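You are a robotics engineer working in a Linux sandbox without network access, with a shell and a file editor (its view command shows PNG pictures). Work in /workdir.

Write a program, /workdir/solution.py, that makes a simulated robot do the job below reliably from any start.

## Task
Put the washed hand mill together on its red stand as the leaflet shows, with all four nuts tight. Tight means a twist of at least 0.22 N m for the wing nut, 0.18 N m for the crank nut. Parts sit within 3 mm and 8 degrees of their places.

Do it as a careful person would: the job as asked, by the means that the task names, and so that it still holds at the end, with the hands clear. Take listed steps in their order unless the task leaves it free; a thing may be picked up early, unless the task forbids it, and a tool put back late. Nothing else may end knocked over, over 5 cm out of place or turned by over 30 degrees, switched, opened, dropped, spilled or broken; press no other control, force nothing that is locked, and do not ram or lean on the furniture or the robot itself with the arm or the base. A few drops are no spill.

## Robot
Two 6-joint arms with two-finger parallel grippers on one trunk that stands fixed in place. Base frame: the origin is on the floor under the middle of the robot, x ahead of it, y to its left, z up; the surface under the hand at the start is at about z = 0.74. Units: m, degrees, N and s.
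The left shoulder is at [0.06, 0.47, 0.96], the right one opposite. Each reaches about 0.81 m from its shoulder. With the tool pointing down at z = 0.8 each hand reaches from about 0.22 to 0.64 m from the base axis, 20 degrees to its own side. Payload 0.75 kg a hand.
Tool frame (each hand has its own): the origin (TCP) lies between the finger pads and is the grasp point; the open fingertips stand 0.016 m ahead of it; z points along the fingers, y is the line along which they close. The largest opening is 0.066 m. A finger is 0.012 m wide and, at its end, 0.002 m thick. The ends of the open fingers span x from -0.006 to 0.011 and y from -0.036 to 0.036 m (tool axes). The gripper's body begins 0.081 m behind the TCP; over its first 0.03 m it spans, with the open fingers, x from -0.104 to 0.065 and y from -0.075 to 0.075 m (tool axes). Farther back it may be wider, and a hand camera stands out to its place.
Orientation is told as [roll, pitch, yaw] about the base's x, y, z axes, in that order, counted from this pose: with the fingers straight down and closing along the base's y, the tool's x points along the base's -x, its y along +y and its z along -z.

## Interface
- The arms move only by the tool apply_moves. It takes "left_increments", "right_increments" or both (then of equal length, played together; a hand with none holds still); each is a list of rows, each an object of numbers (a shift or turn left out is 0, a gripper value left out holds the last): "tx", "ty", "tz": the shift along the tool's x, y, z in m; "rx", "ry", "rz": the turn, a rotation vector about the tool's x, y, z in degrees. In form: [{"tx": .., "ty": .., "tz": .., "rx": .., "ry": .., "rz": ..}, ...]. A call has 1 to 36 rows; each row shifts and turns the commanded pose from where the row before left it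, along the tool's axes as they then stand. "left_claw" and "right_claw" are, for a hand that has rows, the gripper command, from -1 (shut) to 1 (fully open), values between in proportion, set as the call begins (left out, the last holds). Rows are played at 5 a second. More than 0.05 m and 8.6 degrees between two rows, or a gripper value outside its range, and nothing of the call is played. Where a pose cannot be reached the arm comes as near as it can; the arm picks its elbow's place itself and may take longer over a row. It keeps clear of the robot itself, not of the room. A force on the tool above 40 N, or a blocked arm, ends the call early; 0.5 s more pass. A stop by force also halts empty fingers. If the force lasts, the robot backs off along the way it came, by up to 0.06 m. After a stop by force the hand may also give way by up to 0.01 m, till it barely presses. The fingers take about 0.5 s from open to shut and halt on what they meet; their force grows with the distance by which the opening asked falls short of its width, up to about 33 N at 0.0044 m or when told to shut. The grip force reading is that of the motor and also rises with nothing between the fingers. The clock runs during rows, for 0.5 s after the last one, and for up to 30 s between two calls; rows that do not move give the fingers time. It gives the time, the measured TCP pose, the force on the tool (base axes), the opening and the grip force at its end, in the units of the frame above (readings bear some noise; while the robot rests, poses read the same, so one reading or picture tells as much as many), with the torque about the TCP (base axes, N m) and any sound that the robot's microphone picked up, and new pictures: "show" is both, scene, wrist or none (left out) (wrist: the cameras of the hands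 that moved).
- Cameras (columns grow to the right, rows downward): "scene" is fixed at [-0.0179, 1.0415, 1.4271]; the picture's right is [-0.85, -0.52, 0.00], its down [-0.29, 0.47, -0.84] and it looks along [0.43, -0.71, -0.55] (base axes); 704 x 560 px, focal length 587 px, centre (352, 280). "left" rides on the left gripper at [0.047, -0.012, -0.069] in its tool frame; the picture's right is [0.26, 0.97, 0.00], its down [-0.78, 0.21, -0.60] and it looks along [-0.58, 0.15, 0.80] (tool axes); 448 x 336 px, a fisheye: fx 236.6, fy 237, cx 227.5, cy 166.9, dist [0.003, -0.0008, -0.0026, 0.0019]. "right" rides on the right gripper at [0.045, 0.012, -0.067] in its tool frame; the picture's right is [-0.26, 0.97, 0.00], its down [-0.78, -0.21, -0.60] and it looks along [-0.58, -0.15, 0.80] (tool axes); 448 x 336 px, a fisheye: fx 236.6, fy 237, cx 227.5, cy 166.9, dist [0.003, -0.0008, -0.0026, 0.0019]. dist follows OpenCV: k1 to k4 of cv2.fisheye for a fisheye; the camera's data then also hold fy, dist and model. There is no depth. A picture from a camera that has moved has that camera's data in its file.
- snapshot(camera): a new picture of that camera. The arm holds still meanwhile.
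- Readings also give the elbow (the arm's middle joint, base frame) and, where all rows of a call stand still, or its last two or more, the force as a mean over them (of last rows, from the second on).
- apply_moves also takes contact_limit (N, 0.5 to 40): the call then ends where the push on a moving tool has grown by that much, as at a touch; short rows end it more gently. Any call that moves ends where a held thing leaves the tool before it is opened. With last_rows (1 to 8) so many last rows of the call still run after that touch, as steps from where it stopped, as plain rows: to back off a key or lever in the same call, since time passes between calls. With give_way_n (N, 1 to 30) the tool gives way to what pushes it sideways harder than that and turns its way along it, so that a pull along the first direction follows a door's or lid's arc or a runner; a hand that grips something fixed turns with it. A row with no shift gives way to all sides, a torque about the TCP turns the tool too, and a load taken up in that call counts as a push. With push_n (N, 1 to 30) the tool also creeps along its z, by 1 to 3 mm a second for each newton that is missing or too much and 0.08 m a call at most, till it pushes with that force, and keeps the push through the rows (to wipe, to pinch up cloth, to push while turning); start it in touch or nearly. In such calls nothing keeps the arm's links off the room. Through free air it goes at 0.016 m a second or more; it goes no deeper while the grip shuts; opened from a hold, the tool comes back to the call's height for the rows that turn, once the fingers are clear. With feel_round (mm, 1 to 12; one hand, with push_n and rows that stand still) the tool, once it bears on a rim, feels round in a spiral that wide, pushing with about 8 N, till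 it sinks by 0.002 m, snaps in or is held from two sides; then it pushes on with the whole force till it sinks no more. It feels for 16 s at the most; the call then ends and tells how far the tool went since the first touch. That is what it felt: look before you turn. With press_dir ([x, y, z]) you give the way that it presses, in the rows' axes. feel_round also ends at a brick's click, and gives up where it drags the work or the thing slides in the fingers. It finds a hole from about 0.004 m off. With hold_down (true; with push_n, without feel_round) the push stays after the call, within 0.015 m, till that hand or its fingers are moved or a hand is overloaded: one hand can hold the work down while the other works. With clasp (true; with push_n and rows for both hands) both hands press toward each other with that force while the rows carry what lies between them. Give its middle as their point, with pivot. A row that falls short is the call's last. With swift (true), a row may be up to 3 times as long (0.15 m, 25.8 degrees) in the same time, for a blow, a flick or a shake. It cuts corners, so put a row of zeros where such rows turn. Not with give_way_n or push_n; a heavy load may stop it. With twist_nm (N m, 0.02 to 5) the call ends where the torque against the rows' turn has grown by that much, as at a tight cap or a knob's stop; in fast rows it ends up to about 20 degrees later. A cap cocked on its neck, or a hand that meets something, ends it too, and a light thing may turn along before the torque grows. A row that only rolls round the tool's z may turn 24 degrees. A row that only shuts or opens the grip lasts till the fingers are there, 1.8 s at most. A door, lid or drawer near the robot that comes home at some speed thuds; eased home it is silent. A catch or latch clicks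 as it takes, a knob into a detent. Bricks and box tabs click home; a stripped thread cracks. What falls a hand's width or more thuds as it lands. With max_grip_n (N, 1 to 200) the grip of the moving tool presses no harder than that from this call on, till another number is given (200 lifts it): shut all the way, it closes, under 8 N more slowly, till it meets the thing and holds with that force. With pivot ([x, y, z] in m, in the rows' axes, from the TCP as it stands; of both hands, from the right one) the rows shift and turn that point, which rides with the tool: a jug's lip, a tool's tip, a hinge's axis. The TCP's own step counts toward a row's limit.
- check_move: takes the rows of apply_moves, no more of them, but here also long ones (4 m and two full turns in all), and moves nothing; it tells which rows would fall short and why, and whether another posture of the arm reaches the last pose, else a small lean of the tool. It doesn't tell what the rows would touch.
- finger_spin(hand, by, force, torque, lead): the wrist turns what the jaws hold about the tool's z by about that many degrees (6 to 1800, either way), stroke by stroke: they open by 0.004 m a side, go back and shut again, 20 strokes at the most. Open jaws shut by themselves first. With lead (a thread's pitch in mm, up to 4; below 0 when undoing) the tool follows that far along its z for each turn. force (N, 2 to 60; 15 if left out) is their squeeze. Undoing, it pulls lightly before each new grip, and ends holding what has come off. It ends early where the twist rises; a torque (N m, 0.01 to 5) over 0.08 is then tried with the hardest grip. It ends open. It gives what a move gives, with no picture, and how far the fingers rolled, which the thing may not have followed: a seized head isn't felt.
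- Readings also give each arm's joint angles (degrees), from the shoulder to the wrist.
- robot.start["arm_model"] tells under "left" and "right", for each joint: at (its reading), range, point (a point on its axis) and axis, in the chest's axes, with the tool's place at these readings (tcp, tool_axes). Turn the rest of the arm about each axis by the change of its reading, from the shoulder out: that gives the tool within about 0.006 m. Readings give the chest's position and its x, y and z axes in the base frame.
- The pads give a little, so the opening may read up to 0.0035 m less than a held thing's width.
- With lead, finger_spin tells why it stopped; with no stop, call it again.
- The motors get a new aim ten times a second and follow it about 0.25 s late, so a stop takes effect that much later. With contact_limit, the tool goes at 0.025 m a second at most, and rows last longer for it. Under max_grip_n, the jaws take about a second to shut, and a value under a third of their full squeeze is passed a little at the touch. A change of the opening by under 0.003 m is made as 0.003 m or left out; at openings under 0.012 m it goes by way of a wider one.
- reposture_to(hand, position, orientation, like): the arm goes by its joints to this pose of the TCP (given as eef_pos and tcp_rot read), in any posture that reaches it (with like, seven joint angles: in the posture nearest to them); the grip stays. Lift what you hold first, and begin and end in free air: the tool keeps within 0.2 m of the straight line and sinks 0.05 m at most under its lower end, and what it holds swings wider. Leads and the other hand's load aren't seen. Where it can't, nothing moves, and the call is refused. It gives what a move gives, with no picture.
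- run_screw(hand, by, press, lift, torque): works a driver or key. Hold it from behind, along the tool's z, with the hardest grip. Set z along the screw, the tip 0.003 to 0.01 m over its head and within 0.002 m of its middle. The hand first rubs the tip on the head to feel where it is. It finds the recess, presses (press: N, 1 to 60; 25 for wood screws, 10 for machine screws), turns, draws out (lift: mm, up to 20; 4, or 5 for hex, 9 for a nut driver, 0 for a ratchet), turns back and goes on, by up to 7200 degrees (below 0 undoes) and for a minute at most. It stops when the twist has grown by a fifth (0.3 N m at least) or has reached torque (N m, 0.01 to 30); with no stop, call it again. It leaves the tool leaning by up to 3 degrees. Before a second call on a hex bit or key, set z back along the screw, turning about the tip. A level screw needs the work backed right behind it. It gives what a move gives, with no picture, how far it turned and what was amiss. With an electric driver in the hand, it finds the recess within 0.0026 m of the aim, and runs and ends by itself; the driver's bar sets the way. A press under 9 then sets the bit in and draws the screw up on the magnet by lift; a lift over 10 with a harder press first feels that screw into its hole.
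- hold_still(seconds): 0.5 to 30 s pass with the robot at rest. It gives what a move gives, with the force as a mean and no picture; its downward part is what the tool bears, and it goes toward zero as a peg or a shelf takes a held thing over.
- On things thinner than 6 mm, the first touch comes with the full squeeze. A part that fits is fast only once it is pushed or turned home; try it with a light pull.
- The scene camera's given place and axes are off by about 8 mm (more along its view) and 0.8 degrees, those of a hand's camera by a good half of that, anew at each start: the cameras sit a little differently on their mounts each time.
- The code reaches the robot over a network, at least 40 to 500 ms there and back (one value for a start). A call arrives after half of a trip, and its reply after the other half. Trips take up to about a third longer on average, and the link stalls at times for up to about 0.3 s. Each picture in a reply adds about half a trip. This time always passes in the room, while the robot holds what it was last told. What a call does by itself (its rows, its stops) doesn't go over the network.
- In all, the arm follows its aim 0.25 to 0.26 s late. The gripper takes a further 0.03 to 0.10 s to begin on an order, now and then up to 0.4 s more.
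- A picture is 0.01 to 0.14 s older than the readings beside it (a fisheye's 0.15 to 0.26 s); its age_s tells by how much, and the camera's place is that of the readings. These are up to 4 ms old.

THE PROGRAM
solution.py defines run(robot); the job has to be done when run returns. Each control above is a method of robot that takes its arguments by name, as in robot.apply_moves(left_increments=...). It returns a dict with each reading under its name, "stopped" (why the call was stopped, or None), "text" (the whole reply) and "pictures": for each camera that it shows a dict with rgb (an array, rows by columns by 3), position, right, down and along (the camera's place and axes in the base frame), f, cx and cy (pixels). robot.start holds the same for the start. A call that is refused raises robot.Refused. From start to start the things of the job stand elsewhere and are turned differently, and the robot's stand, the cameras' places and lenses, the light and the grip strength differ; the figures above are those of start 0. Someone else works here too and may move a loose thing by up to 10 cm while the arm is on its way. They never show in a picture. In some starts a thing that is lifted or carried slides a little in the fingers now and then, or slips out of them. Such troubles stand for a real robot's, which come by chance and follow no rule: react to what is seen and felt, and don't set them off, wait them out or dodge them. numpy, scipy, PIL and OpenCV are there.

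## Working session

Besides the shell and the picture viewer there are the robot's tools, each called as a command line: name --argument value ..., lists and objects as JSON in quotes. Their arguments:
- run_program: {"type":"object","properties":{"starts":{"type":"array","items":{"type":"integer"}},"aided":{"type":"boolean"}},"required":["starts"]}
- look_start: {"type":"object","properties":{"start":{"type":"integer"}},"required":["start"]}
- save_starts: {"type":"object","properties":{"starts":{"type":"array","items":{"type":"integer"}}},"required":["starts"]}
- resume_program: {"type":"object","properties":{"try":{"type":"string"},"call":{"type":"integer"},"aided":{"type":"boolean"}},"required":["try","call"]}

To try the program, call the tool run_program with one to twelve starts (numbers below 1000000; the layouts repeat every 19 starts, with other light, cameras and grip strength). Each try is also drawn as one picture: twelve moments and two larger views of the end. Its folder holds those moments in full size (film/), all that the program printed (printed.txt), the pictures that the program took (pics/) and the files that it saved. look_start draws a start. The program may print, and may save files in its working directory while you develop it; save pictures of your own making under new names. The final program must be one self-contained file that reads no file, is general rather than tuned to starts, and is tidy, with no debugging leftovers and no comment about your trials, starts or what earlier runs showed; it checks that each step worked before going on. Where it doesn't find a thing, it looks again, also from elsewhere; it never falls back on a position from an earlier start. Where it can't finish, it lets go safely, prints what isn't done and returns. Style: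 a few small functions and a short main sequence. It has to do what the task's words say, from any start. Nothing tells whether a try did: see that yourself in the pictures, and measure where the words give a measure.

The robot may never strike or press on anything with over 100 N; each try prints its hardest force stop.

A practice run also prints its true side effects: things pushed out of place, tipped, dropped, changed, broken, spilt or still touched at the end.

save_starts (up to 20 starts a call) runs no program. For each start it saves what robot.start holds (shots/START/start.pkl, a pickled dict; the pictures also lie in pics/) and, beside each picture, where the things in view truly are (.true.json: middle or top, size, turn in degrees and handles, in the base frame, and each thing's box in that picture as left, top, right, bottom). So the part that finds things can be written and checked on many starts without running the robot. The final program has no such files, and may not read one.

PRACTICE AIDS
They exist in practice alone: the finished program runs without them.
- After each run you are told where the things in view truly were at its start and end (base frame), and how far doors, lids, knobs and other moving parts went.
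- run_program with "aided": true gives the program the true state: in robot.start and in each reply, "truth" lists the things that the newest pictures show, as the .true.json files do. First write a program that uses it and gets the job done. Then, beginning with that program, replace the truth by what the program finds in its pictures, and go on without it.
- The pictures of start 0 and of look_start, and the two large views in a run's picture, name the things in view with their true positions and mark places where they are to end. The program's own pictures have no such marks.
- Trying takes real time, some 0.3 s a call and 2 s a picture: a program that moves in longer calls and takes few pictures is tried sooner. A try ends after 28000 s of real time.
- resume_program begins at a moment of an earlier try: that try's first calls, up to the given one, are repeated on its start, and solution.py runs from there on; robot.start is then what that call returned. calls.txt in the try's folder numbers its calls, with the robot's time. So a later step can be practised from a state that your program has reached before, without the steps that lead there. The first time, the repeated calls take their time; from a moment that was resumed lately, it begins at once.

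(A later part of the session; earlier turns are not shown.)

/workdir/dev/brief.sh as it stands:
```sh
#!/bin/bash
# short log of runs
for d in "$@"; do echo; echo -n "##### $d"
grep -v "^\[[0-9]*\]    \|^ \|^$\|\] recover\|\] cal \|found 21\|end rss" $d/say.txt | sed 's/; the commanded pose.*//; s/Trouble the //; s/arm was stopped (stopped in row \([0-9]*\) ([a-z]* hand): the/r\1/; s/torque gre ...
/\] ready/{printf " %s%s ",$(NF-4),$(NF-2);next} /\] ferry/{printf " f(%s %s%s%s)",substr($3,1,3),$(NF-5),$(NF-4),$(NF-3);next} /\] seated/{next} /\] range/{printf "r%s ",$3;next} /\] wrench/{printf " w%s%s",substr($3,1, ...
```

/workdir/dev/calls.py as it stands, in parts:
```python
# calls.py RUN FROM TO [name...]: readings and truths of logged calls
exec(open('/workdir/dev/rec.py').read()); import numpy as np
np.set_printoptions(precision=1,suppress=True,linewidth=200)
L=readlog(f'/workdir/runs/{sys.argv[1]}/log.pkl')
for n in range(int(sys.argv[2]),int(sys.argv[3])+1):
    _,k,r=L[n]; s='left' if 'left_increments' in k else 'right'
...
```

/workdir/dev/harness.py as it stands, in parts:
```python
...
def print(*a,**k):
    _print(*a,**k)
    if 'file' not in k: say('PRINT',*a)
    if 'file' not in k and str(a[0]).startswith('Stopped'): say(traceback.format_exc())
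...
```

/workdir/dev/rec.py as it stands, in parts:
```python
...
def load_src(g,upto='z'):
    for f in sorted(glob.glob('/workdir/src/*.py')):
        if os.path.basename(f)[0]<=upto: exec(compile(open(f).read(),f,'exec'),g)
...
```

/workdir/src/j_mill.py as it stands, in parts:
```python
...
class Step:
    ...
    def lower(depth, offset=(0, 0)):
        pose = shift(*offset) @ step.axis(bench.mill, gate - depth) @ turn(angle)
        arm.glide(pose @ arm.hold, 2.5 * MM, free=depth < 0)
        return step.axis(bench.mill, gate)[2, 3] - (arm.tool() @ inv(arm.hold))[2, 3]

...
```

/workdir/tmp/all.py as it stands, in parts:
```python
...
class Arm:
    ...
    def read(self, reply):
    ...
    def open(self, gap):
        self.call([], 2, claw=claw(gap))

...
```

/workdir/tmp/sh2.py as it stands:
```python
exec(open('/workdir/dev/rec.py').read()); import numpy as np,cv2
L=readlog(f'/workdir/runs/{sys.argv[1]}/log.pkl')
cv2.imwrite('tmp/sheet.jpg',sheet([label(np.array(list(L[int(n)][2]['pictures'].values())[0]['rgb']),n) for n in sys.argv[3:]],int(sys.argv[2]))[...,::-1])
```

run_program --starts '[190,191,199,201,202,204,206,194,196,197,205,208]' --aided true

```text
start 190: the program ran to its end; ended at 2403 s after 989 calls; force stops 0; side effects: none; picture: runs/030_start190/film.png
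truly, at the start (base frame, m): flanged bush middle [0.313, -0.075, 0.754], turned -81.0 degrees; mill shaft middle [0.59, 0.077, 0.825], turned -90.0 degrees; meal sweeper middle [0.415, -0.16, 0.751], turned 9.0 degrees; round grinding plate middle [0.388, 0.375, 0.749], turned 65.0 degrees; feed auger middle [0.398, 0.078, 0.76], turned -66.0 degrees; guard ring middle [0.409, 0.538, 0.76], turned 42.0 degrees; three-eared grinding plate middle [0.588, 0.525, 0.749], turned 0.0 degrees; brass spacer middle [0.509, 0.406, 0.753], turned -47.0 degrees; rubber buffer middle [0.574, -0.127, 0.744], turned -158.0 degrees; brass spacer middle [0.393, -0.083, 0.753], turned -90.0 degrees; rubber buffer middle [0.53, -0.007, 0.744], turned -175.0 degrees; brass spacer middle [0.38, -0.243, 0.753], turned -43.0 degrees; rubber buffer middle [0.374, 0.008, 0.744], turned 26.0 degrees; mill hopper middle [0.645, 0.721, 0.775], turned -168.0 degrees; mill crank middle [0.681, -0.118, 0.77], turned -20.0 degrees; wing nut middle [0.525, 0.084, 0.749], turned -155.0 degrees
truly, at the end (base frame, m): mill shaft middle [0.501, 0.26, 0.855], turned 91.0 degrees; round grinding plate middle [0.5, 0.261, 0.825], turned -85.0 degrees; feed auger middle [0.5, 0.26, 0.854], turned 151.0 degrees; guard ring middle [0.502, 0.26, 0.804], turned -90.0 degrees; three-eared grinding plate middle [0.521, 0.26, 0.835], turned -90.0 degrees; brass spacer middle [0.459, 0.331, 0.813], turned -122.0 degrees; rubber buffer middle [0.459, 0.189, 0.837], turned -130.0 degrees; brass spacer middle [0.459, 0.188, 0.813], turned -21.0 degrees; rubber buffer middle [0.459, 0.33, 0.837], turned -115.0 degrees; brass spacer middle [0.581, 0.26, 0.813], turned -85.0 degrees; rubber buffer middle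 [0.581, 0.26, 0.837], turned 47.0 degrees; mill hopper middle [0.5, 0.26, 0.868], turned 119.0 degrees; mill crank middle [0.501, 0.216, 0.942], turned -90.0 degrees; wing nut middle [0.459, 0.331, 0.853], turned -36.0 degrees; wing nut middle [0.582, 0.26, 0.853], turned 142.0 degrees; wing nut middle [0.459, 0.189, 0.853], turned -57.0 degrees
The mill is put together and its four nuts are tight.

start 191: the program ran to its end; ended at 2428 s after 959 calls; force stops 0; side effects: none; picture: runs/030_start191/film.png
truly, at the start (base frame, m): flanged bush middle [0.317, -0.114, 0.754], turned -69.0 degrees; mill shaft middle [0.54, 0.077, 0.825], turned -90.0 degrees; meal sweeper middle [0.637, 0.029, 0.751], turned 164.0 degrees; round grinding plate middle [0.308, 0.473, 0.749], turned -88.0 degrees; feed auger middle [0.493, -0.072, 0.76], turned -117.0 degrees; guard ring middle [0.324, 0.622, 0.76], turned 90.0 degrees; three-eared grinding plate middle [0.508, 0.518, 0.749], turned -50.0 degrees; brass spacer middle [0.296, 0.387, 0.753], turned 159.0 degrees; rubber buffer middle [0.283, 0.069, 0.744], turned 55.0 degrees; brass spacer middle [0.306, 0.205, 0.753], turned 47.0 degrees; rubber buffer middle [0.327, -0.212, 0.744], turned 140.0 degrees; brass spacer middle [0.399, 0.027, 0.753], turned 112.0 degrees; rubber buffer middle [0.4, 0.082, 0.744], turned -104.0 degrees; mill hopper middle [0.522, 0.746, 0.775], turned -103.0 degrees; mill crank middle [0.493, -0.241, 0.77], turned -13.0 degrees; wing nut middle [0.461, 0.112, 0.749], turned 53.0 degrees
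truly, at the end (base frame, m): mill shaft middle [0.45, 0.259, 0.855], turned 150.0 degrees; round grinding plate middle [0.45, 0.259, 0.825], turned 153.0 degrees; feed auger middle [0.45, 0.259, 0.854], turned -150.0 degrees; guard ring middle [0.453, 0.26, 0.804], turned -91.0 degrees; three-eared grinding plate middle [0.471, 0.26, 0.835], turned -90.0 degrees; rubber buffer middle [0.41, 0.189, 0.837], turned 58.0 degrees; brass spacer middle [0.409, 0.331, 0.813], turned 12.0 degrees; brass spacer middle [0.409, 0.189, 0.813], turned 60.0 degrees; rubber buffer middle [0.408, 0.331, 0.837], turned -72.0 degrees; mill hopper middle [0.451, 0.26, 0.868], turned -158.0 degrees; mill crank middle [0.449, 0.215, 0.942], turned -91.0 degrees; wing nut middle [0.409, 0.331, 0.853], turned 93.0 degrees; wing nut middle [0.409, 0.189, 0.853], turned 139.0 degrees; crank nut middle [0.45, 0.259, 0.935], turned 58.0 degrees
The mill is put together and its four nuts are tight.

start 199: the program ran to its end; ended at 2469 s after 1002 calls; force stops 0; side effects: none; picture: runs/030_start199/film.png
truly, at the start (base frame, m): flanged bush middle [0.329, -0.406, 0.754], turned -171.0 degrees; mill shaft middle [0.54, -0.223, 0.825], turned -90.0 degrees; meal sweeper middle [0.587, -0.078, 0.751], turned -122.0 degrees; round grinding plate middle [0.304, 0.036, 0.749], turned 61.0 degrees; feed auger middle [0.402, -0.298, 0.76], turned 30.0 degrees; guard ring middle [0.37, 0.436, 0.76], turned -156.0 degrees; three-eared grinding plate middle [0.562, 0.219, 0.749], turned -160.0 degrees; brass spacer middle [0.479, -0.28, 0.753], turned 28.0 degrees; rubber buffer middle [0.39, -0.225, 0.744], turned 89.0 degrees; brass spacer middle [0.379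, -0.377, 0.753], turned 37.0 degrees; rubber buffer middle [0.272, -0.405, 0.744], turned 158.0 degrees; brass spacer middle [0.349, -0.549, 0.753], turned 11.0 degrees; rubber buffer middle [0.637, -0.232, 0.744], turned 158.0 degrees; mill hopper middle [0.551, 0.447, 0.775], turned -127.0 degrees; mill crank middle [0.477, -0.415, 0.77], turned 154.0 degrees; wing nut middle [0.412, 0.07, 0.749], turned 74.0 degrees
truly, at the end (base frame, m): mill shaft middle [0.45, -0.04, 0.855], turned 33.0 degrees; round grinding plate middle [0.45, -0.039, 0.825], turned -83.0 degrees; feed auger middle [0.45, -0.039, 0.854], turned -147.0 degrees; guard ring middle [0.453, -0.04, 0.804], turned -91.0 degrees; three-eared grinding plate middle [0.44, -0.058, 0.835], turned 150.0 degrees; brass spacer middle [0.409, -0.111, 0.813], turned 34.0 degrees; rubber buffer middle [0.409, 0.031, 0.837], turned -102.0 degrees; brass spacer middle [0.409, 0.031, 0.813], turned -124.0 degrees; brass spacer middle [0.532, -0.04, 0.813], turned -73.0 degrees; rubber buffer middle [0.409, -0.111, 0.837], turned 177.0 degrees; mill hopper middle [0.451, -0.041, 0.868], turned -118.0 degrees; mill crank middle [0.45, -0.084, 0.942], turned -90.0 degrees; wing nut middle [0.409, 0.031, 0.853], turned 61.0 degrees; wing nut middle [0.532, -0.04, 0.853], turned -128.0 degrees; wing nut middle [0.409, -0.111, 0.853], turned 39.0 degrees; crank nut middle [0.45, -0.04, 0.935], turned 167.0 degrees
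The mill is put together and its four nuts are tight.

start 201: the program ran to its end; ended at 2205 s after 959 calls; force stops 0; side effects: none; picture: runs/030_start201/film.png
truly, at the start (base frame, m): flanged bush middle [0.602, -0.092, 0.754], turned 106.0 degrees; mill shaft middle [0.54, 0.077, 0.825], turned -90.0 degrees; meal sweeper middle [0.289, 0.254, 0.751], turned 7.0 degrees; round grinding plate middle [0.43, 0.416, 0.749], turned -81.0 degrees; feed auger middle [0.294, -0.062, 0.76], turned 151.0 degrees; guard ring middle [0.365, 0.603, 0.76], turned -74.0 degrees; three-eared grinding plate middle [0.585, 0.562, 0.749], turned 0.0 degrees; brass spacer middle [0.287, 0.08, 0.753], turned -127.0 degrees; rubber buffer middle [0.579, 0.149, 0.744], turned -32.0 degrees; brass spacer middle [0.648, 0.115, 0.753], turned 69.0 degrees; rubber buffer middle [0.331, 0.023, 0.744], turned 10.0 degrees; brass spacer middle [0.329, 0.156, 0.753], turned -12.0 degrees; rubber buffer middle [0.359, -0.062, 0.744], turned 150.0 degrees; mill hopper middle [0.52, 0.727, 0.775], turned 171.0 degrees; mill crank middle [0.494, -0.104, 0.77], turned 21.0 degrees; wing nut middle [0.277, 0.152, 0.749], turned -58.0 degrees
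truly, at the end (base frame, m): mill shaft middle [0.449, 0.26, 0.855], turned -91.0 degrees; round grinding plate middle [0.45, 0.26, 0.825], turned 28.0 degrees; feed auger middle [0.449, 0.26, 0.854], turned -150.0 degrees; guard ring middle [0.451, 0.26, 0.807], turned 106.0 degrees; three-eared grinding plate middle [0.44, 0.278, 0.837], turned 30.0 degrees; brass spacer middle [0.532, 0.26, 0.813], turned -77.0 degrees; rubber buffer middle [0.408, 0.19, 0.841], turned -24.0 degrees; brass spacer middle [0.409, 0.331, 0.813], turned 27.0 degrees; rubber buffer middle [0.408, 0.332, 0.839], turned -15.0 degrees; brass spacer middle [0.409, 0.19, 0.813], turned -90.0 degrees; rubber buffer middle [0.532, 0.261, 0.837], turned 110.0 degrees; mill hopper middle [0.52, 0.727, 0.775], turned 171.0 degrees; mill crank middle [0.494, -0.104, 0.77], turned 21.0 degrees; wing nut middle [0.532, 0.26, 0.854], turned 39.0 degrees; wing nut middle [0.409, 0.189, 0.857], turned 135.0 degrees; wing nut middle [0.409, 0.331, 0.855], turned -105.0 degrees
Starting over, as the right arm was stopped (stopped in row 6 (right hand): the held thing left the tool; the commanded pose is now the measured one).
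Starting over, as the left arm was stopped (stopped in row 6 (left hand): the held thing left the tool; the commanded pose is now the measured one).
Stopped, as the wing nut could not be put in its place. Not in place: wing nut, hopper, crank, crank nut

start 202: the program ran to its end; ended at 2895 s after 996 calls; force stops 0; side effects: none; picture: runs/030_start202/film.png
truly, at the start (base frame, m): flanged bush middle [0.632, 0.278, 0.754], turned -53.0 degrees; mill shaft middle [0.54, 0.077, 0.825], turned -90.0 degrees; meal sweeper middle [0.501, -0.218, 0.751], turned 45.0 degrees; round grinding plate middle [0.405, 0.417, 0.749], turned -22.0 degrees; feed auger middle [0.576, 0.185, 0.76], turned 5.0 degrees; guard ring middle [0.33, 0.604, 0.76], turned 176.0 degrees; three-eared grinding plate middle [0.558, 0.531, 0.749], turned 90.0 degrees; brass spacer middle [0.417, -0.029, 0.753], turned -24.0 degrees; rubber buffer middle [0.348, 0.141, 0.744], turned 2.0 degrees; brass spacer middle [0.311, 0.304, 0.753], turned 104.0 degrees; rubber buffer middle [0.387, -0.261, 0.744], turned -133.0 degrees; brass spacer middle [0.268, -0.066, 0.753], turned -127.0 degrees; rubber buffer middle [0.316, -0.232, 0.744], turned -4.0 degrees; mill hopper middle [0.509, 0.779, 0.775], turned -142.0 degrees; mill crank middle [0.53, -0.107, 0.77], turned -9.0 degrees; wing nut middle [0.345, 0.08, 0.749], turned 50.0 degrees
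truly, at the end (base frame, m): mill shaft middle [0.45, 0.259, 0.855], turned -88.0 degrees; meal sweeper middle [0.456, 0.25, 0.804], turned 35.0 degrees; round grinding plate middle [0.45, 0.259, 0.825], turned -24.0 degrees; feed auger middle [0.449, 0.259, 0.854], turned -28.0 degrees; guard ring middle [0.452, 0.26, 0.804], turned -90.0 degrees; three-eared grinding plate middle [0.44, 0.277, 0.835], turned 30.0 degrees; brass spacer middle [0.409, 0.331, 0.813], turned -26.0 degrees; rubber buffer middle [0.409, 0.189, 0.837], turned -43.0 degrees; brass spacer middle [0.532, 0.26, 0.813], turned 132.0 degrees; rubber buffer middle [0.408, 0.331, 0.837], turned -66.0 degrees; brass spacer middle [0.409, 0.189, 0.813], turned 81.0 degrees; rubber buffer middle [0.532, 0.261, 0.837], turned -38.0 degrees; mill hopper middle [0.451, 0.26, 0.868], turned 157.0 degrees; mill crank middle [0.449, 0.215, 0.942], turned -91.0 degrees; wing nut middle [0.409, 0.331, 0.853], turned 132.0 degrees; wing nut middle [0.409, 0.189, 0.853], turned 119.0 degrees
Starting over, as the spacer is not where it was.
The mill is put together and its four nuts are tight.

start 204: the program ran to its end; ended at 1455 s after 422 calls; force stops 0; side effects: none; picture: runs/030_start204/film.png
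truly, at the start (base frame, m): flanged bush middle [0.612, -0.146, 0.754], turned -160.0 degrees; mill shaft middle [0.54, -0.023, 0.825], turned -90.0 degrees; meal sweeper middle [0.626, 0.095, 0.751], turned 10.0 degrees; round grinding plate middle [0.335, 0.346, 0.749], turned -51.0 degrees; feed auger middle [0.283, -0.092, 0.76], turned 27.0 degrees; guard ring middle [0.357, 0.538, 0.76], turned 169.0 degrees; three-eared grinding plate middle [0.586, 0.345, 0.749], turned 107.0 degrees; brass spacer middle [0.618, -0.016, 0.753], turned -177.0 degrees; rubber buffer middle [0.402, -0.069, 0.744], turned -71.0 degrees; brass spacer middle [0.352, -0.146, 0.753], turned -149.0 degrees; rubber buffer middle [0.275, 0.033, 0.744], turned -1.0 degrees; brass spacer middle [0.345, -0.032, 0.753], turned -55.0 degrees; rubber buffer middle [0.61, -0.213, 0.744], turned -136.0 degrees; mill hopper middle [0.56, 0.662, 0.775], turned -132.0 degrees; mill crank middle [0.471, -0.006, 0.77], turned 65.0 degrees; wing nut middle [0.275, 0.122, 0.749], turned -6.0 degrees
truly, at the end (base frame, m): flanged bush middle [0.491, 0.152, 0.804], turned -152.0 degrees; mill shaft middle [0.636, 0.128, 0.761], turned 134.0 degrees; meal sweeper middle [0.667, 0.133, 0.778], turned -79.0 degrees; round grinding plate middle [0.335, 0.346, 0.749], turned -51.0 degrees; feed auger middle [0.283, -0.092, 0.76], turned 27.0 degrees; guard ring middle [0.357, 0.538, 0.76], turned 169.0 degrees; three-eared grinding plate middle [0.543, 0.353, 0.749], turned -120.0 degrees; brass spacer middle [0.401, 0.006, 0.753], turned -117.0 degrees; rubber buffer middle [0.399, -0.091, 0.744], turned -104.0 degrees; brass spacer middle [0.352, -0.146, 0.753], turned -149.0 degrees; rubber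 buffer middle [0.275, 0.033, 0.744], turned -1.0 degrees; brass spacer middle [0.436, -0.066, 0.753], turned -5.0 degrees; rubber buffer middle [0.61, -0.213, 0.744], turned -136.0 degrees; mill hopper middle [0.56, 0.662, 0.775], turned -132.0 degrees; mill crank middle [0.535, 0.487, 0.77], turned 119.0 degrees; wing nut middle [0.275, 0.122, 0.749], turned -6.0 degrees
Starting over, as the left arm was stopped (stopped in row 3 (left hand): the held thing left the tool; the commanded pose is now the measured one).
Starting over, as the left arm was stopped (stopped in row 8 (left hand): the arm was blocked; the commanded pose is now the measured one).
Starting over, as the left arm was stopped (stopped in row 9 (left hand): the arm was blocked; the commanded pose is now the measured one).
Starting over, as the sweeper cannot be taken as it lies.
Starting over, as the sweeper cannot be taken as it lies.
Starting over, as the sweeper cannot be taken as it lies.
Starting over, as the sweeper cannot be taken as it lies.
Starting over, as the sweeper cannot be taken as it lies.
Starting over, as the sweeper cannot be taken as it lies.
Stopped, as the sweeper could not be put in its place. Not in place: sweeper, round plate, auger, guard, spacer, spacer, spacer, eared plate, buffer, buffer, buffer, wing nut, wing nut, wing nut, hopper, crank, crank nut

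start 206: the program ran to its end; ended at 2644 s after 1009 calls; force stops 0; side effects: none; picture: runs/030_start206/film.png
truly, at the start (base frame, m): flanged bush middle [0.335, -0.313, 0.754], turned 13.0 degrees; mill shaft middle [0.54, -0.023, 0.825], turned -90.0 degrees; meal sweeper middle [0.653, -0.22, 0.751], turned -174.0 degrees; round grinding plate middle [0.294, 0.335, 0.749], turned -87.0 degrees; feed auger middle [0.366, -0.036, 0.76], turned 42.0 degrees; guard ring middle [0.368, 0.517, 0.76], turned -170.0 degrees; three-eared grinding plate middle [0.59, 0.386, 0.749], turned -26.0 degrees; brass spacer middle [0.621, 0.202, 0.753], turned -67.0 degrees; rubber buffer middle [0.612, 0.151, 0.744], turned 129.0 degrees; brass spacer middle [0.461, -0.11, 0.753], turned -138.0 degrees; brass spacer middle [0.451, -0.049, 0.753], turned 53.0 degrees; rubber buffer middle [0.529, -0.188, 0.744], turned 155.0 degrees; mill hopper middle [0.572, 0.63, 0.775], turned 15.0 degrees; mill crank middle [0.27, -0.16, 0.77], turned -87.0 degrees; wing nut middle [0.347, 0.117, 0.749], turned 41.0 degrees; wing nut middle [0.432, 0.415, 0.749], turned 96.0 degrees
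truly, at the end (base frame, m): mill shaft middle [0.45, 0.161, 0.855], turned 91.0 degrees; meal sweeper middle [0.456, 0.171, 0.804], turned 152.0 degrees; round grinding plate middle [0.451, 0.161, 0.825], turned 93.0 degrees; feed auger middle [0.451, 0.161, 0.854], turned -29.0 degrees; guard ring middle [0.451, 0.16, 0.804], turned -90.0 degrees; three-eared grinding plate middle [0.44, 0.178, 0.835], turned 30.0 degrees; brass spacer middle [0.533, 0.16, 0.813], turned -148.0 degrees; rubber buffer middle [0.532, 0.161, 0.837], turned 108.0 degrees; brass spacer middle [0.409, 0.231, 0.813], turned 172.0 degrees; rubber buffer middle [0.409, 0.231, 0.837], turned 21.0 degrees; brass spacer middle [0.409, 0.089, 0.813], turned 119.0 degrees; rubber buffer middle [0.41, 0.089, 0.837], turned -154.0 degrees; mill hopper middle [0.451, 0.161, 0.868], turned -30.0 degrees; mill crank middle [0.451, 0.117, 0.942], turned -89.0 degrees; wing nut middle [0.409, 0.231, 0.853], turned 129.0 degrees; wing nut middle [0.532, 0.16, 0.853], turned -49.0 degrees
Starting over, as the left arm was stopped (stopped in row 5 (left hand): the held thing left the tool; the commanded pose is now the measured one).
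The mill is put together and its four nuts are tight.

start 194: the program ran to its end; ended at 2753 s after 1091 calls; force stops 0; side effects: none; picture: runs/030_start194/film.png
truly, at the start (base frame, m): flanged bush middle [0.604, -0.242, 0.754], turned -138.0 degrees; mill shaft middle [0.54, -0.023, 0.825], turned -90.0 degrees; meal sweeper middle [0.407, -0.009, 0.751], turned -147.0 degrees; round grinding plate middle [0.624, 0.203, 0.749], turned 4.0 degrees; feed auger middle [0.344, -0.184, 0.76], turned -74.0 degrees; guard ring middle [0.328, 0.573, 0.76], turned 76.0 degrees; three-eared grinding plate middle [0.489, 0.358, 0.749], turned -1.0 degrees; brass spacer middle [0.323, -0.118, 0.753], turned -90.0 degrees; rubber buffer middle [0.418, -0.262, 0.744], turned 12.0 degrees; brass spacer middle [0.304, -0.318, 0.753], turned -21.0 degrees; rubber buffer middle [0.621, -0.278, 0.744], turned 23.0 degrees; brass spacer middle [0.324, 0.136, 0.753], turned 97.0 degrees; rubber buffer middle [0.621, -0.079, 0.744], turned -96.0 degrees; mill hopper middle [0.62, 0.54, 0.775], turned 121.0 degrees; mill crank middle [0.486, -0.157, 0.77], turned 147.0 degrees; wing nut middle [0.459, 0.473, 0.749], turned 143.0 degrees
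truly, at the end (base frame, m): mill shaft middle [0.45, 0.161, 0.855], turned 91.0 degrees; meal sweeper middle [0.461, 0.161, 0.804], turned 93.0 degrees; round grinding plate middle [0.45, 0.161, 0.825], turned -146.0 degrees; feed auger middle [0.45, 0.161, 0.854], turned 151.0 degrees; guard ring middle [0.452, 0.16, 0.804], turned -89.0 degrees; three-eared grinding plate middle [0.441, 0.178, 0.835], turned 30.0 degrees; brass spacer middle [0.532, 0.16, 0.813], turned -138.0 degrees; rubber buffer middle [0.531, 0.16, 0.837], turned -12.0 degrees; brass spacer middle [0.409, 0.231, 0.813], turned 5.0 degrees; rubber buffer middle [0.409, 0.088, 0.837], turned 59.0 degrees; brass spacer middle [0.409, 0.089, 0.813], turned -28.0 degrees; rubber buffer middle [0.408, 0.231, 0.837], turned -19.0 degrees; mill hopper middle [0.451, 0.16, 0.868], turned 84.0 degrees; mill crank middle [0.45, 0.117, 0.942], turned -89.0 degrees; wing nut middle [0.409, 0.231, 0.853], turned 134.0 degrees; wing nut middle [0.409, 0.089, 0.853], turned 115.0 degrees
Starting over, as the wing nut cannot be taken as it lies.
The mill is put together and its four nuts are tight.

start 196: the program ran to its end; ended at 2829 s after 1259 calls; force stops 0; side effects: pm buffer1 on the floor; pm buffer2 on the floor; picture: runs/030_start196/film.png
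truly, at the start (base frame, m): flanged bush middle [0.416, -0.079, 0.754], turned -40.0 degrees; mill shaft middle [0.59, 0.027, 0.825], turned -90.0 degrees; meal sweeper middle [0.448, 0.039, 0.751], turned 16.0 degrees; round grinding plate middle [0.378, 0.374, 0.749], turned -133.0 degrees; feed auger middle [0.308, 0.209, 0.76], turned -29.0 degrees; guard ring middle [0.391, 0.564, 0.76], turned 106.0 degrees; three-eared grinding plate middle [0.56, 0.445, 0.749], turned -90.0 degrees; brass spacer middle [0.639, 0.054, 0.753], turned 27.0 degrees; rubber buffer middle [0.353, -0.121, 0.744], turned -120.0 degrees; brass spacer middle [0.674, 0.108, 0.753], turned 27.0 degrees; rubber buffer middle [0.437, -0.141, 0.744], turned 29.0 degrees; brass spacer middle [0.531, -0.008, 0.753], turned 55.0 degrees; rubber buffer middle [0.622, -0.103, 0.744], turned 3.0 degrees; mill hopper middle [0.596, 0.612, 0.775], turned 165.0 degrees; mill crank middle [0.552, -0.187, 0.77], turned 156.0 degrees; wing nut middle [0.596, 0.123, 0.749], turned 127.0 degrees
truly, at the end (base frame, m): mill shaft middle [0.501, 0.211, 0.855], turned -147.0 degrees; meal sweeper middle [0.49, 0.21, 0.804], turned -84.0 degrees; round grinding plate middle [0.501, 0.211, 0.825], turned -143.0 degrees; feed auger middle [0.501, 0.211, 0.854], turned -27.0 degrees; guard ring middle [0.503, 0.21, 0.804], turned -90.0 degrees; three-eared grinding plate middle [0.489, 0.193, 0.835], turned 150.0 degrees; brass spacer middle [0.459, 0.282, 0.813], turned 101.0 degrees; rubber buffer middle [0.581, 0.21, 0.837], turned -146.0 degrees; brass spacer middle [0.582, 0.211, 0.813], turned -60.0 degrees; rubber buffer middle [0.121, 0.242, 0.004], turned 104.0 degrees; brass spacer middle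 [0.459, 0.139, 0.813], turned 105.0 degrees; mill hopper middle [0.5, 0.21, 0.868], turned 87.0 degrees; mill crank middle [0.502, 0.166, 0.942], turned -88.0 degrees; wing nut middle [0.459, 0.281, 0.853], turned -83.0 degrees; wing nut middle [0.459, 0.139, 0.853], turned 115.0 degrees; wing nut middle [0.582, 0.21, 0.853], turned -27.0 degrees
Starting over, as the crank does not go into its place.
The mill is put together and its four nuts are tight.

start 197: the program ran to its end; ended at 2334 s after 974 calls; force stops 0; side effects: none; picture: runs/030_start197/film.png
truly, at the start (base frame, m): flanged bush middle [0.412, -0.122, 0.763], turned 177.0 degrees; mill shaft middle [0.54, 0.177, 0.825], turned -90.0 degrees; meal sweeper middle [0.462, 0.006, 0.751], turned 147.0 degrees; round grinding plate middle [0.336, 0.522, 0.749], turned 72.0 degrees; feed auger middle [0.665, 0.271, 0.76], turned -176.0 degrees; guard ring middle [0.359, 0.815, 0.76], turned 163.0 degrees; three-eared grinding plate middle [0.591, 0.558, 0.749], turned 63.0 degrees; brass spacer middle [0.364, 0.231, 0.753], turned 14.0 degrees; rubber buffer middle [0.309, -0.019, 0.744], turned -73.0 degrees; brass spacer middle [0.337, 0.274, 0.753], turned 74.0 degrees; rubber buffer middle [0.284, -0.095, 0.744], turned -84.0 degrees; brass spacer middle [0.494, 0.176, 0.753], turned -168.0 degrees; rubber buffer middle [0.408, -0.123, 0.744], turned -60.0 degrees; mill hopper middle [0.574, 0.781, 0.775], turned -144.0 degrees; mill crank middle [0.608, -0.029, 0.77], turned -61.0 degrees; wing nut middle [0.325, 0.711, 0.749], turned 1.0 degrees
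truly, at the end (base frame, m): mill shaft middle [0.45, 0.36, 0.855], turned 151.0 degrees; round grinding plate middle [0.45, 0.361, 0.825], turned 154.0 degrees; feed auger middle [0.45, 0.361, 0.854], turned 91.0 degrees; guard ring middle [0.452, 0.36, 0.804], turned -92.0 degrees; three-eared grinding plate middle [0.441, 0.342, 0.835], turned 150.0 degrees; brass spacer middle [0.409, 0.431, 0.813], turned 132.0 degrees; rubber buffer middle [0.408, 0.431, 0.837], turned -9.0 degrees; brass spacer middle [0.409, 0.289, 0.813], turned -128.0 degrees; rubber buffer middle [0.408, 0.289, 0.837], turned 4.0 degrees; mill hopper middle [0.451, 0.36, 0.868], turned 163.0 degrees; mill crank middle [0.451, 0.316, 0.942], turned -89.0 degrees; wing nut middle [0.409, 0.431, 0.853], turned 163.0 degrees; wing nut middle [0.409, 0.289, 0.853], turned 133.0 degrees; wing nut middle [0.532, 0.36, 0.853], turned -30.0 degrees; crank nut middle [0.45, 0.36, 0.935], turned 97.0 degrees; cracked cup middle [0.46, -0.83, 0.747], turned -90.0 degrees
The mill is put together and its four nuts are tight.

start 205: the program ran to its end; ended at 2765 s after 1172 calls; force stops 0; side effects: none; picture: runs/030_start205/film.png
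truly, at the start (base frame, m): flanged bush middle [0.353, -0.024, 0.754], turned 90.0 degrees; mill shaft middle [0.59, 0.027, 0.825], turned -90.0 degrees; meal sweeper middle [0.449, 0.042, 0.751], turned 16.0 degrees; round grinding plate middle [0.365, 0.509, 0.749], turned 113.0 degrees; feed auger middle [0.351, -0.165, 0.76], turned 172.0 degrees; guard ring middle [0.506, 0.675, 0.76], turned 174.0 degrees; three-eared grinding plate middle [0.617, 0.465, 0.749], turned -6.0 degrees; brass spacer middle [0.481, -0.123, 0.753], turned -9.0 degrees; rubber buffer middle [0.524, -0.101, 0.744], turned 122.0 degrees; brass spacer middle [0.705, 0.184, 0.753], turned 155.0 degrees; rubber buffer middle [0.492, -0.315, 0.744], turned -127.0 degrees; brass spacer middle [0.355, 0.254, 0.753], turned 31.0 degrees; rubber buffer middle [0.397, -0.035, 0.744], turned -93.0 degrees; mill hopper middle [0.698, 0.65, 0.775], turned 132.0 degrees; mill crank middle [0.708, -0.117, 0.77], turned 105.0 degrees; wing nut middle [0.479, 0.409, 0.749], turned -143.0 degrees
truly, at the end (base frame, m): mill shaft middle [0.5, 0.21, 0.855], turned 32.0 degrees; round grinding plate middle [0.5, 0.21, 0.825], turned 34.0 degrees; feed auger middle [0.5, 0.21, 0.854], turned -28.0 degrees; guard ring middle [0.503, 0.211, 0.804], turned -86.0 degrees; three-eared grinding plate middle [0.52, 0.21, 0.835], turned -90.0 degrees; rubber buffer middle [0.459, 0.281, 0.837], turned 164.0 degrees; brass spacer middle [0.582, 0.209, 0.813], turned 93.0 degrees; brass spacer middle [0.459, 0.281, 0.813], turned 40.0 degrees; rubber buffer middle [0.582, 0.21, 0.837], turned -77.0 degrees; mill hopper middle [0.5, 0.21, 0.868], turned 132.0 degrees; mill crank middle [0.5, 0.166,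 0.942], turned -90.0 degrees; wing nut middle [0.582, 0.21, 0.853], turned 164.0 degrees; wing nut middle [0.459, 0.281, 0.853], turned -44.0 degrees; crank nut middle [0.5, 0.21, 0.935], turned -92.0 degrees
Starting over, as the sweeper is not where it was.
Starting over, as the eared plate does not go into its place.
The mill is put together and its four nuts are tight.

start 208: the program ran to its end; ended at 2878 s after 1193 calls; force stops 0; side effects: none; picture: runs/030_start208/film.png
truly, at the start (base frame, m): flanged bush middle [0.558, 0.168, 0.754], turned -118.0 degrees; mill shaft middle [0.54, 0.077, 0.825], turned -90.0 degrees; meal sweeper middle [0.416, 0.08, 0.751], turned 79.0 degrees; round grinding plate middle [0.295, 0.283, 0.749], turned -39.0 degrees; feed auger middle [0.461, -0.235, 0.76], turned 90.0 degrees; guard ring middle [0.397, 0.702, 0.76], turned 26.0 degrees; three-eared grinding plate middle [0.455, 0.471, 0.749], turned 19.0 degrees; brass spacer middle [0.352, -0.107, 0.753], turned -138.0 degrees; rubber buffer middle [0.636, 0.203, 0.744], turned -86.0 degrees; brass spacer middle [0.27, -0.081, 0.753], turned -117.0 degrees; rubber buffer middle [0.585, -0.182, 0.744], turned 100.0 degrees; brass spacer middle [0.366, -0.212, 0.753], turned 72.0 degrees; rubber buffer middle [0.452, -0.285, 0.744], turned -165.0 degrees; mill hopper middle [0.574, 0.755, 0.775], turned 169.0 degrees; mill crank middle [0.483, -0.114, 0.77], turned 61.0 degrees; wing nut middle [0.302, 0.475, 0.749], turned -42.0 degrees
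truly, at the end (base frame, m): mill shaft middle [0.45, 0.26, 0.855], turned 151.0 degrees; round grinding plate middle [0.45, 0.26, 0.825], turned 94.0 degrees; feed auger middle [0.45, 0.26, 0.854], turned 31.0 degrees; guard ring middle [0.452, 0.26, 0.804], turned -91.0 degrees; three-eared grinding plate middle [0.44, 0.242, 0.835], turned 150.0 degrees; brass spacer middle [0.409, 0.189, 0.813], turned -54.0 degrees; rubber buffer middle [0.532, 0.261, 0.837], turned -149.0 degrees; brass spacer middle [0.532, 0.26, 0.813], turned -176.0 degrees; rubber buffer middle [0.409, 0.189, 0.837], turned 111.0 degrees; brass spacer middle [0.409, 0.331, 0.813], turned 123.0 degrees; rubber buffer middle [0.409, 0.331, 0.837], turned -109.0 degrees; mill hopper middle [0.45, 0.26, 0.868], turned 103.0 degrees; mill crank middle [0.451, 0.216, 0.942], turned -89.0 degrees; wing nut middle [0.532, 0.26, 0.853], turned 141.0 degrees; wing nut middle [0.409, 0.189, 0.853], turned 128.0 degrees; wing nut middle [0.409, 0.331, 0.853], turned -29.0 degrees
Starting over, as the bush does not go into its place.
The mill is put together and its four nuts are tight.
```

```bash
cd /workdir
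bash dev/brief.sh runs/030_start196 runs/030_start201 runs/030_start204 | sed 's/ n[0-9][0-9.]*//g' | cut -c1-900
```

```text
##### runs/030_start196 f(spa L5.7g1t44/44) f(win L8.8g2t17/16) |[77]bus L1.2t24/24 ppp |[110]sha L2.5t32/32 p |[134]swe L2.6t32/32 pp |[160]rou L1.8t32/32 pp |[188]aug L0.5t16/16 pp |[213]gua L1.8t16/16 p |[235]spa L6.1t48/48 p |[256]spa L0.1t8/8 pp |[282]spa L1.7t32/32 p |[306]ear L1.2t24/24 p |[331]buf L1.6t24/24 p |[358]buf f(buf R0.7g0t0/0) L0.3t0/0 p |[402]buf f(buf R2.8g0t32/32) L0.3t0/0 p |[442]win f(win L8.4g2t7/8) f(win L7.3g1t10/2) f(win L4.3g1t39/36) L0.7t8/8 r95 p
    [518] HEIGHT 8.1 wing nut [0.4 8.1] sup 0.69 true-est [-248.5 -105.4 -111.2] tilt 90 z 9  wl3 TW t-0.00 t-0.01 t0.02 t0.07 t0.06 t0.04 t0.05 t0.03 TW t-0.00 t0.05 t0.04 t0.09 t0.05 t0.07 t0.03 t0.01 TW t0.05 t0.05 t0.02 t0.05 t0.09 t0.03 t-0.02 t0.04 TW t0.15 t0.38 t0.45 |[638]win f(win L5.0g1t28/52) L0.7t8/8 r270 p
    [676] HEIGHT 7.5 wing nut [0.3 7.5] sup 0.61 true-est [-4.2 -2.7 -0.0] tilt 0 z 120  wl0 TW t0.08 t0.59 |[748]win f(win L9.0g2t24/24) f(win L5.3g1t34/44) L0.6t0/0 r310 p
    [810] HEIGHT 8.1 wing nut [0.1 8.1] sup 0.67 true-est [-4.7 139.5 -7.4] tilt 0 z 113  wl0 TW t0.29 t0.33 t0.68 |[882]hop L0.8t21/22 p |[906]cra f(cra R0.9g0t8/8) L0.0t0/0 ppppppppppppppppppppppppp
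    [1061] !! enter crank does not go into its place  f(cra L0.6g0t1/0) L0.0t0/0 ppppppppp |[1130]cra f(cra R0.9g0t16/16) L0.0t0/0 r310 p
    [1174] HEIGHT 7.2 crank nut [0.9 7.2] sup 0.62   wl0 t0.25 t0.27 t0.30 |[1233] wl0
    [1255] crank heading -88.0 
    [1255] PRINT The mill is put together and its four nuts are tight. 
##### runs/030_start201 |[39]bus f(bus R2.3g0t24/24)
    [56] !! call right r6 held thing left the tool 
    [62] search bush [0.5 -0.0 0.8] 
    [70] found bush (550,-27,13 l169)  f(bus R10.9g1t40/50) L2.8t27/48 pppp |[125]sha L0.7t16/16 p |[147]swe L3.3t32/32 pp |[172]rou L1.8t32/32 pp |[200]aug L0.4t16/16 pp |[231]gua L1.8t16/16 p |[255]spa L0.0t0/0 p |[275]spa L2.6t32/32 p |[298]spa L0.1t8/8 p |[319]ear L1.3t16/16 p |[344]buf L0.8t16/16 p |[367]buf L0.5t0/0 p |[391]buf L0.9t16/16 p |[412]win f(win L7.1g1t2/2) f(win L5.3g1t28/40)
    [454] search wing nut [0.3 0.2 0.7] 
    [462] found wing nut (282,140,10 l0)  L0.6t0/0 r310 
    [476] !! call left r6 held thing left the tool 
    [481] search wing nut [0.4 0.1 0.7] 
    [489] found wing nut (300,133,10 l0)  L0.6t0/0 r310 pp
    [514] HEIGHT 8.0 wing nut [0.3 8.0] sup 0.68 true-est [0.5 1.6 -0.7] tilt 0 z 120  wl0 TW t0.26 t0.33 TW t0.44 |[589]win f(win L9.7g2t24/26) f(win L5.1g1t28/52) L0.6t0/0 r310 pp
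    [652] HEIGHT 7.7 wing nut [0.3 7.7] sup 0.67 true-est [123.6 -69.1 -6.5] tilt 0 z 114  wl0 TW t0.14 t0.07 t0.12 t0.14 t0.17 t0.15 t0.17 t0.16 t0.18 t0.15 TW t0.01 t0.09 t0.15 t0.13 t0.15 t0.15 t0.19 t0.21 t0.23 t0.15 t0.24 t0.27 t0.29 t0.27 t0.26 t0.29 t0.23 t0.32 t0.30 t0.29
    [731] !! call left r1 held thing left the tool  |[736]win f(win L7.4g1t13/14) f(win L5.7g1t36/44) L1.1t16/16 r190 pp
    [802] HEIGHT 8.6 wing nut [0.3 8.6] sup 0.71 true-est [123.4 73.4 -7.3] tilt 0 z 114  wl0 TW t0.10 t0.20 t0.23 t0.22 t0.25 t0.29 t0.31 t0.27 t0.31 t0.36 t0.32
    [850] HEIGHT 4.4 wing nut [0.1 4.4] sup 0.65 true-est [123.3 73.1 -3.1] tilt 0 z 114  wl0 TW t0.08 t0.49
    [864] HEIGHT 4.4 wing nut [0.2 4.4] sup 0.66 true-est [123.0 72.8 -3.2] tilt 0 z 114  wl0 TW t0.01 t0.44
    [880] HEIGHT 4.9 wing nut [0.4 4.9] sup 0.70 true-est [124.0 73.1 -3.9] tilt 0 z 114  wl0 TW t0.08 t0.67
    [890] !! call left r1 held thing left the tool 
    [895] HEIGHT 5.2 wing nut [0.1 5.2] sup 0.70 true-est [123.1 73.1 -4.1] tilt 0 z 114  wl0 TW t0.23 t0.64
    [911] HEIGHT 5.0 wing nut [0.1 5.0] sup 0.71 true-est [123.0 73.3 -3.8] tilt 0 z 114  wl0 TW t0.38 t0.55
    [921] !! call left r1 held thing left the tool 
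    [926] HEIGHT 4.5 wing nut [0.3 4.5] sup 0.69 true-est [123.5 72.8 -3.0] tilt 0 z 114  wl0 TW t0.58
    [941] HEIGHT 4.6 wing nut [0.6 4.6] sup 0.68 true-est [123.7 72.8 -3.3] tilt 0 z 114  wl0 TW t0.35 t0.50
    [951] !! call left r1 held thing left the tool 
    [955] !! install wing nut could not be put in its place 
    [955] PRINT Stopped, as the wing nut could not be put in its place. Not in place: wing nut, hopper, crank, cra 
    [955] Traceback (most recent call last): 
    <run_path>.Trouble: the wing nut could not be put in its place 
##### runs/030_start204 |[39]bus f(bus R2.0g0t24/24) L0.4t0/0 pp |[85]sha L2.3t32/32 p |[111]swe L4.2t24/24 pp
    [139] HEIGHT inf sweeper [0.2 133.2] sup 0.25 true-est [-10.5 -76.6 -147.7] tilt 114 z 49 
    [141] search sweeper [0.4 0.2 0.9] 
    [163] found sweeper (456,84,48 l112)  f(cra L2.1g1t8/8) f(win L5.6g1t17/48) f(swe R10.8g1t52/52)
    [230] search sweeper [0.4 0.0 0.8] 
    [251] found sweeper (404,23,27 l90)  f(swe L9.8g0t10/56)
    [270] !! call left r3 held thing left the tool 
    [276] search sweeper [0.6 0.2 0.8] 
    [296] found sweeper (667,141,26 l90)  f(spa R5.6g1t44/44) f(ear L2.5g0t8/8) f(ear L2.5g0t8/8)
    [352] !! call left r8 arm was blocked 
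    [357] !! call left r9 arm was blocked 
    [368] search eared plate [0.6 0.2 0.8] 
    [376] found eared plate (574,249,5 l0)  f(ear L2.4g0t0/0)
    [396] !! make_ready sweeper cannot be taken as it lies 
    [400] !! make_ready sweeper cannot be taken as it lies 
    [404] !! make_ready sweeper cannot be taken as it lies 
    [408] !! make_ready sweeper cannot be taken as it lies 
    [412] !! make_ready sweeper cannot be taken as it lies 
    [416] !! make_ready sweeper cannot be taken as it lies 
    [418] !! install sweeper could not be put in its place 
    [418] PRINT Stopped, as the sweeper could not be put in its place. Not in place: sweeper, round plate, auger,  
    [418] Traceback (most recent call last): 
    <run_path>.Trouble: the sweeper could not be put in its place 
```

```bash
cd /workdir && cat dev/calls.py; cat > tmp/b1.py <<'EOF'
exec(open('/workdir/dev/rec.py').read()); load_src(globals())
exec(open('/workdir/dev/calls.py').read().split('for n in')[0].split('\n',1)[1])
last=None
for n in range(int(sys.argv[2]),int(sys.argv[3])):
    _,k,r=L[n]
    T=[(t['name'][:6],)+tuple(int(x*1000) for x in t['centre'])+(t.get('tilt'),) for t in r.get('truth') or [] if 'buffer' in t['name'] or 'eared' in t['name']]
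    snd=[l for l in r['text'].split('\n') if 'sound' in l.lower() or 'heard' in l.lower() or 'thud' in l or 'click' in l]
    if T and T!=last or snd: print(n,str(T).replace("'",'').replace(',','').replace('rubber ','')if T!=last else '',snd or ''); last=T or last
EOF
python3 tmp/b1.py 030_start196 440 645 | cut -c1-150
```

```text
# calls.py RUN FROM TO [name...]: readings and truths of logged calls
exec(open('/workdir/dev/rec.py').read()); import numpy as np
np.set_printoptions(precision=1,suppress=True,linewidth=200)
L=readlog(f'/workdir/runs/{sys.argv[1]}/log.pkl')
for n in range(int(sys.argv[2]),int(sys.argv[3])+1):
    _,k,r=L[n]; s='left' if 'left_increments' in k else 'right'
    print(n,s[0],len(k[s+'_increments']),np.array(r[s+'_eef_pos'])*1e3,np.array(r[s+'_tcp_rot']),'F',np.array(r[s+'_force']),'gap %.1f'%(r[s+'_finger_gap']*1e3),np.delete(r[s+'_joint angles'],2).round() if 'J' in sys.argv else '',(r['stopped'] or '')[:18],
      *['%s %s y%s t%s'%(t['name'][-5:],np.array(t['centre'])*1e3,t.get('yaw'),t.get('tilt')) for t in (r.get('truth') or []) if 'show' in k and any(a in t['name'] for a in sys.argv[4:])])
440 [(three- 489 192 835 0) (581 210 837 0) (458 281 837 0) (459 139 837 0)] 
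531 [(three- 490 193 835 0) (582 210 837 0) (459 281 837 0) (459 139 837 0)] 
596 [(three- 489 192 835 0) (582 209 837 0) (169 397 279 87) (459 138 837 0)] ['heard: thud, thud']
597 [(three- 489 192 835 0) (582 209 837 0) (121 242 4 180) (459 138 837 0)] ['heard: thud']
602 [(three- 489 192 835 0) (582 210 837 0) (121 242 4 180) (459 139 837 0)] 
624 [(three- 489 193 835 0) (581 210 837 0) (121 242 4 180) (-165 128 16 164)] ['heard: thud, thud, thud, thud']
625 [(three- 489 193 835 0) (581 210 837 0) (121 242 4 180) (-168 116 4 180)] 
```

```bash
cd /workdir && python3 dev/calls.py 030_start196 578 626 J | cut -c1-125 | sed 's/   */ /g' | awk 'NR<=20||NR>=32'; python3 tmp/sh2.py 030_start196 3 580 596 608 624 >/dev/null
```

```text
578 l 1 [582. 211.3 868.6] [ 2.2 1.6 172.1] F [-2.6 1.8 0.1] gap 20.7 [ 26. 53. 41. 2. 83. -162.] 
579 l 1 [582. 211.7 869.2] [ 2.2 1.5 172.5] F [-3.6 0.8 -1.2] gap 20.7 [ 26. 53. 41. 2. 83. -162.] 
580 l 2 [582. 211.3 867.9] [ 2.8 0.5 -162.6] F [ 0.4 0.1 -0.2] gap 47.7 [ 26. 53. 42. 2. 83. -137.] 
581 l 2 [582. 211.3 867.9] [ 2.8 0.5 -162.6] F [ 0.1 0.3 -0.2] gap 47.7 [ 26. 53. 42. 2. 83. -137.] 
582 l 13 [581.6 211.4 868.4] [-2.7 0.1 28. ] F [-4.4 0.9 -1.2] gap 47.7 [26. 53. 42. 2. 83. 54.] 
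583 l 3 [581.2 212.8 866.8] [-2.6 0.2 27.1] F [ 7.1 -3. -0.5] gap 47.7 [26. 53. 42. 2. 83. 52.] 
584 l 2 [581. 212.9 866.5] [-2.5 0.2 27.1] F [ 2.6 -2.6 -1.4] gap 20.7 [26. 53. 42. 2. 83. 52.] 
585 l 31 [581.2 213.8 868.2] [ 2.2 1.5 172.8] F [-1.3 0.8 -1.7] gap 20.7 [ 26. 53. 42. 2. 83. -162.] 
586 l 2 [581.3 214.1 866.9] [ 2.6 0.5 -162.8] F [ 6.1 -2. 0.4] gap 47.7 [ 26. 53. 43. 2. 82. -138.] 
587 l 2 [581.2 214.2 866.6] [ 2.6 0.5 -162.8] F [ 6.1 -2.2 -0.1] gap 47.7 [ 26. 53. 43. 2. 82. -137.] 
588 l 13 [582.4 216.8 871. ] [-2.6 -0.1 27.5] F [-2.6 0.8 -0.9] gap 47.7 [25. 53. 42. 2. 83. 53.] 
589 l 4 [582.7 216.3 863.7] [-2.5 0.5 36.3] F [ 1.6 -0.8 1.5] gap 47.7 [25. 53. 43. 2. 82. 61.] 
590 l 3 [582.8 212.5 869.2] [-2.8 0.3 36.3] F [-0.9 -0.1 -0.5] gap 47.7 [26. 53. 42. 2. 83. 62.] 
591 l 3 [581.3 213.1 865.3] [-2.7 0.4 36.4] F [ 6.7 -3.8 -0.4] gap 47.7 [26. 53. 43. 2. 82. 62.] 
592 l 2 [581.3 213.1 865.2] [-2.7 0.4 36. ] F [ 5.1 -2.8 -0.7] gap 20.7 [26. 53. 43. 2. 82. 62.] 
593 l 14 [580.5 213.1 867. ] [ 2.3 1.4 173.2] F [ 2.8 -0.7 0.3] gap 21.1 [ 26. 53. 43. 2. 82. -161.] 
594 l 2 [581.2 212.8 867.3] [ 2.8 0.5 -162.8] F [ 3.7 -0.8 0.1] gap 48.1 [ 26. 53. 43. 2. 82. -137.] 
595 l 2 [581.2 212.8 867.3] [ 2.8 0.5 -162.8] F [ 3.3 -1.9 -1.7] gap 48.1 [ 26. 53. 43. 2. 82. -137.] 
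596 l 13 [582. 214.9 867.9] [-2.7 0. 28.2] F [-0.1 -0.4 -1. ] gap 48.1 [26. 53. 43. 2. 82. 54.] 
597 l 4 [581.7 214.2 865.4] [-2.5 0.5 36.5] F [-4.6 2.2 -0.4] gap 48.1 [26. 53. 42. 2. 83. 62.] 
609 l 4 [582.3 212.8 863. ] [-2.6 0.4 37. ] F [-5.1 2. -0.4] gap 48.1 [26. 53. 42. 2. 82. 62.] 
610 l 3 [581.5 212.6 865.9] [-2.7 0.6 37.4] F [ 6.5 -2.9 -1.2] gap 48.1 [26. 53. 42. 2. 83. 63.] 
611 l 2 [581.3 212.8 865.9] [-2.7 0.6 37.4] F [ 6. -3. 0.] gap 21.1 [26. 53. 42. 2. 83. 63.] 
612 l 33 [581.3 213.6 867.8] [ 1.9 -2.3 -100.9] F [2. 0.9 0.6] gap 21.1 [ 26. 52. 43. 2. 82. -76.] stopped in row 2
613 l 1 [580.1 211.7 866.8] [ 2.2 -1.9 -110.9] F [ 0.9 0.8 -0.3] gap 21.1 [ 26. 52. 43. 2. 82. -85.] 
614 l 1 [580. 212.1 866.8] [ 2.5 -1.5 -122.1] F [-0.8 0.2 -0.1] gap 21.5 [ 26. 52. 43. 2. 82. -96.] 
615 l 1 [579.9 212.3 867. ] [ 2.7 -1. -133.4] F [ 0.1 0.9 -0.2] gap 21.5 [ 26. 52. 43. 2. 82. -108.] 
616 l 1 [579.9 212.6 867. ] [ 2.8 -0.5 -144.4] F [-1.7 0.4 -0.3] gap 21.5 [ 26. 52. 43. 2. 82. -119.] 
617 l 1 [580. 212.8 867. ] [ 2.8 0. -155.5] F [-2.4 1.3 -0.3] gap 21.5 [ 26. 52. 43. 2. 82. -130.] 
618 l 1 [580. 212.9 867.1] [ 2.8 0.5 -166.1] F [1.4 0.2 1.4] gap 21.5 [ 26. 52. 43. 2. 82. -141.] 
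619 l 1 [580.1 213.2 867.2] [ 2.6 1.1 -177.2] F [0.7 0. 1.7] gap 21.1 [ 26. 52. 43. 2. 82. -152.] 
620 l 1 [580.3 213.4 867.2] [ 2.4 1.5 172.5] F [0.8 0.8 1.3] gap 21.1 [ 26. 52. 43. 2. 82. -162.] 
621 l 1 [580.3 213.3 867.2] [ 2.4 1.5 173. ] F [-3.2 1. -1. ] gap 21.1 [ 26. 52. 43. 2. 82. -162.] 
622 l 2 [580.3 213.3 867.2] [ 2.8 0.4 -162. ] F [-3. 1.4 -0.9] gap 48.1 [ 26. 52. 43. 2. 82. -137.] 
623 l 2 [580.3 213.3 867.2] [ 2.8 0.4 -161.9] F [-2.3 1.8 -0.6] gap 48.1 [ 26. 52. 43. 2. 82. -137.] 
624 l 13 [581.1 212.2 871. ] [-3.2 -0.1 27.6] F [-1.9 0.6 -0.5] gap 48.1 [26. 52. 43. 2. 82. 53.] 
625 l 4 [580.9 211.9 859.8] [-2.5 0.9 38.8] F [-4.7 2.3 -0.2] gap 48.1 [26. 54. 42. 2. 82. 64.] 
626 l 3 [581. 213.7 865. ] [-2.5 0.4 38.4] F [ 6.7 -2. -1. ] gap 48.1 [26. 53. 43. 2. 82. 64.] Traceback (most recent call last):
  File "/workdir/tmp/sh2.py", line 3, in <module>
    cv2.imwrite('tmp/sheet.jpg',sheet([label(np.array(list(L[int(n)][2]['pictures'].values())[0]['rgb']),n) for n in sys.argv[3:]],int(sys.argv[2]))[...,::-1])
                                                      ~~~~~~~~~~~~~~~~~~~~~~~~~~~~~~~~~~~~~~~^^^
IndexError: list index out of range
```

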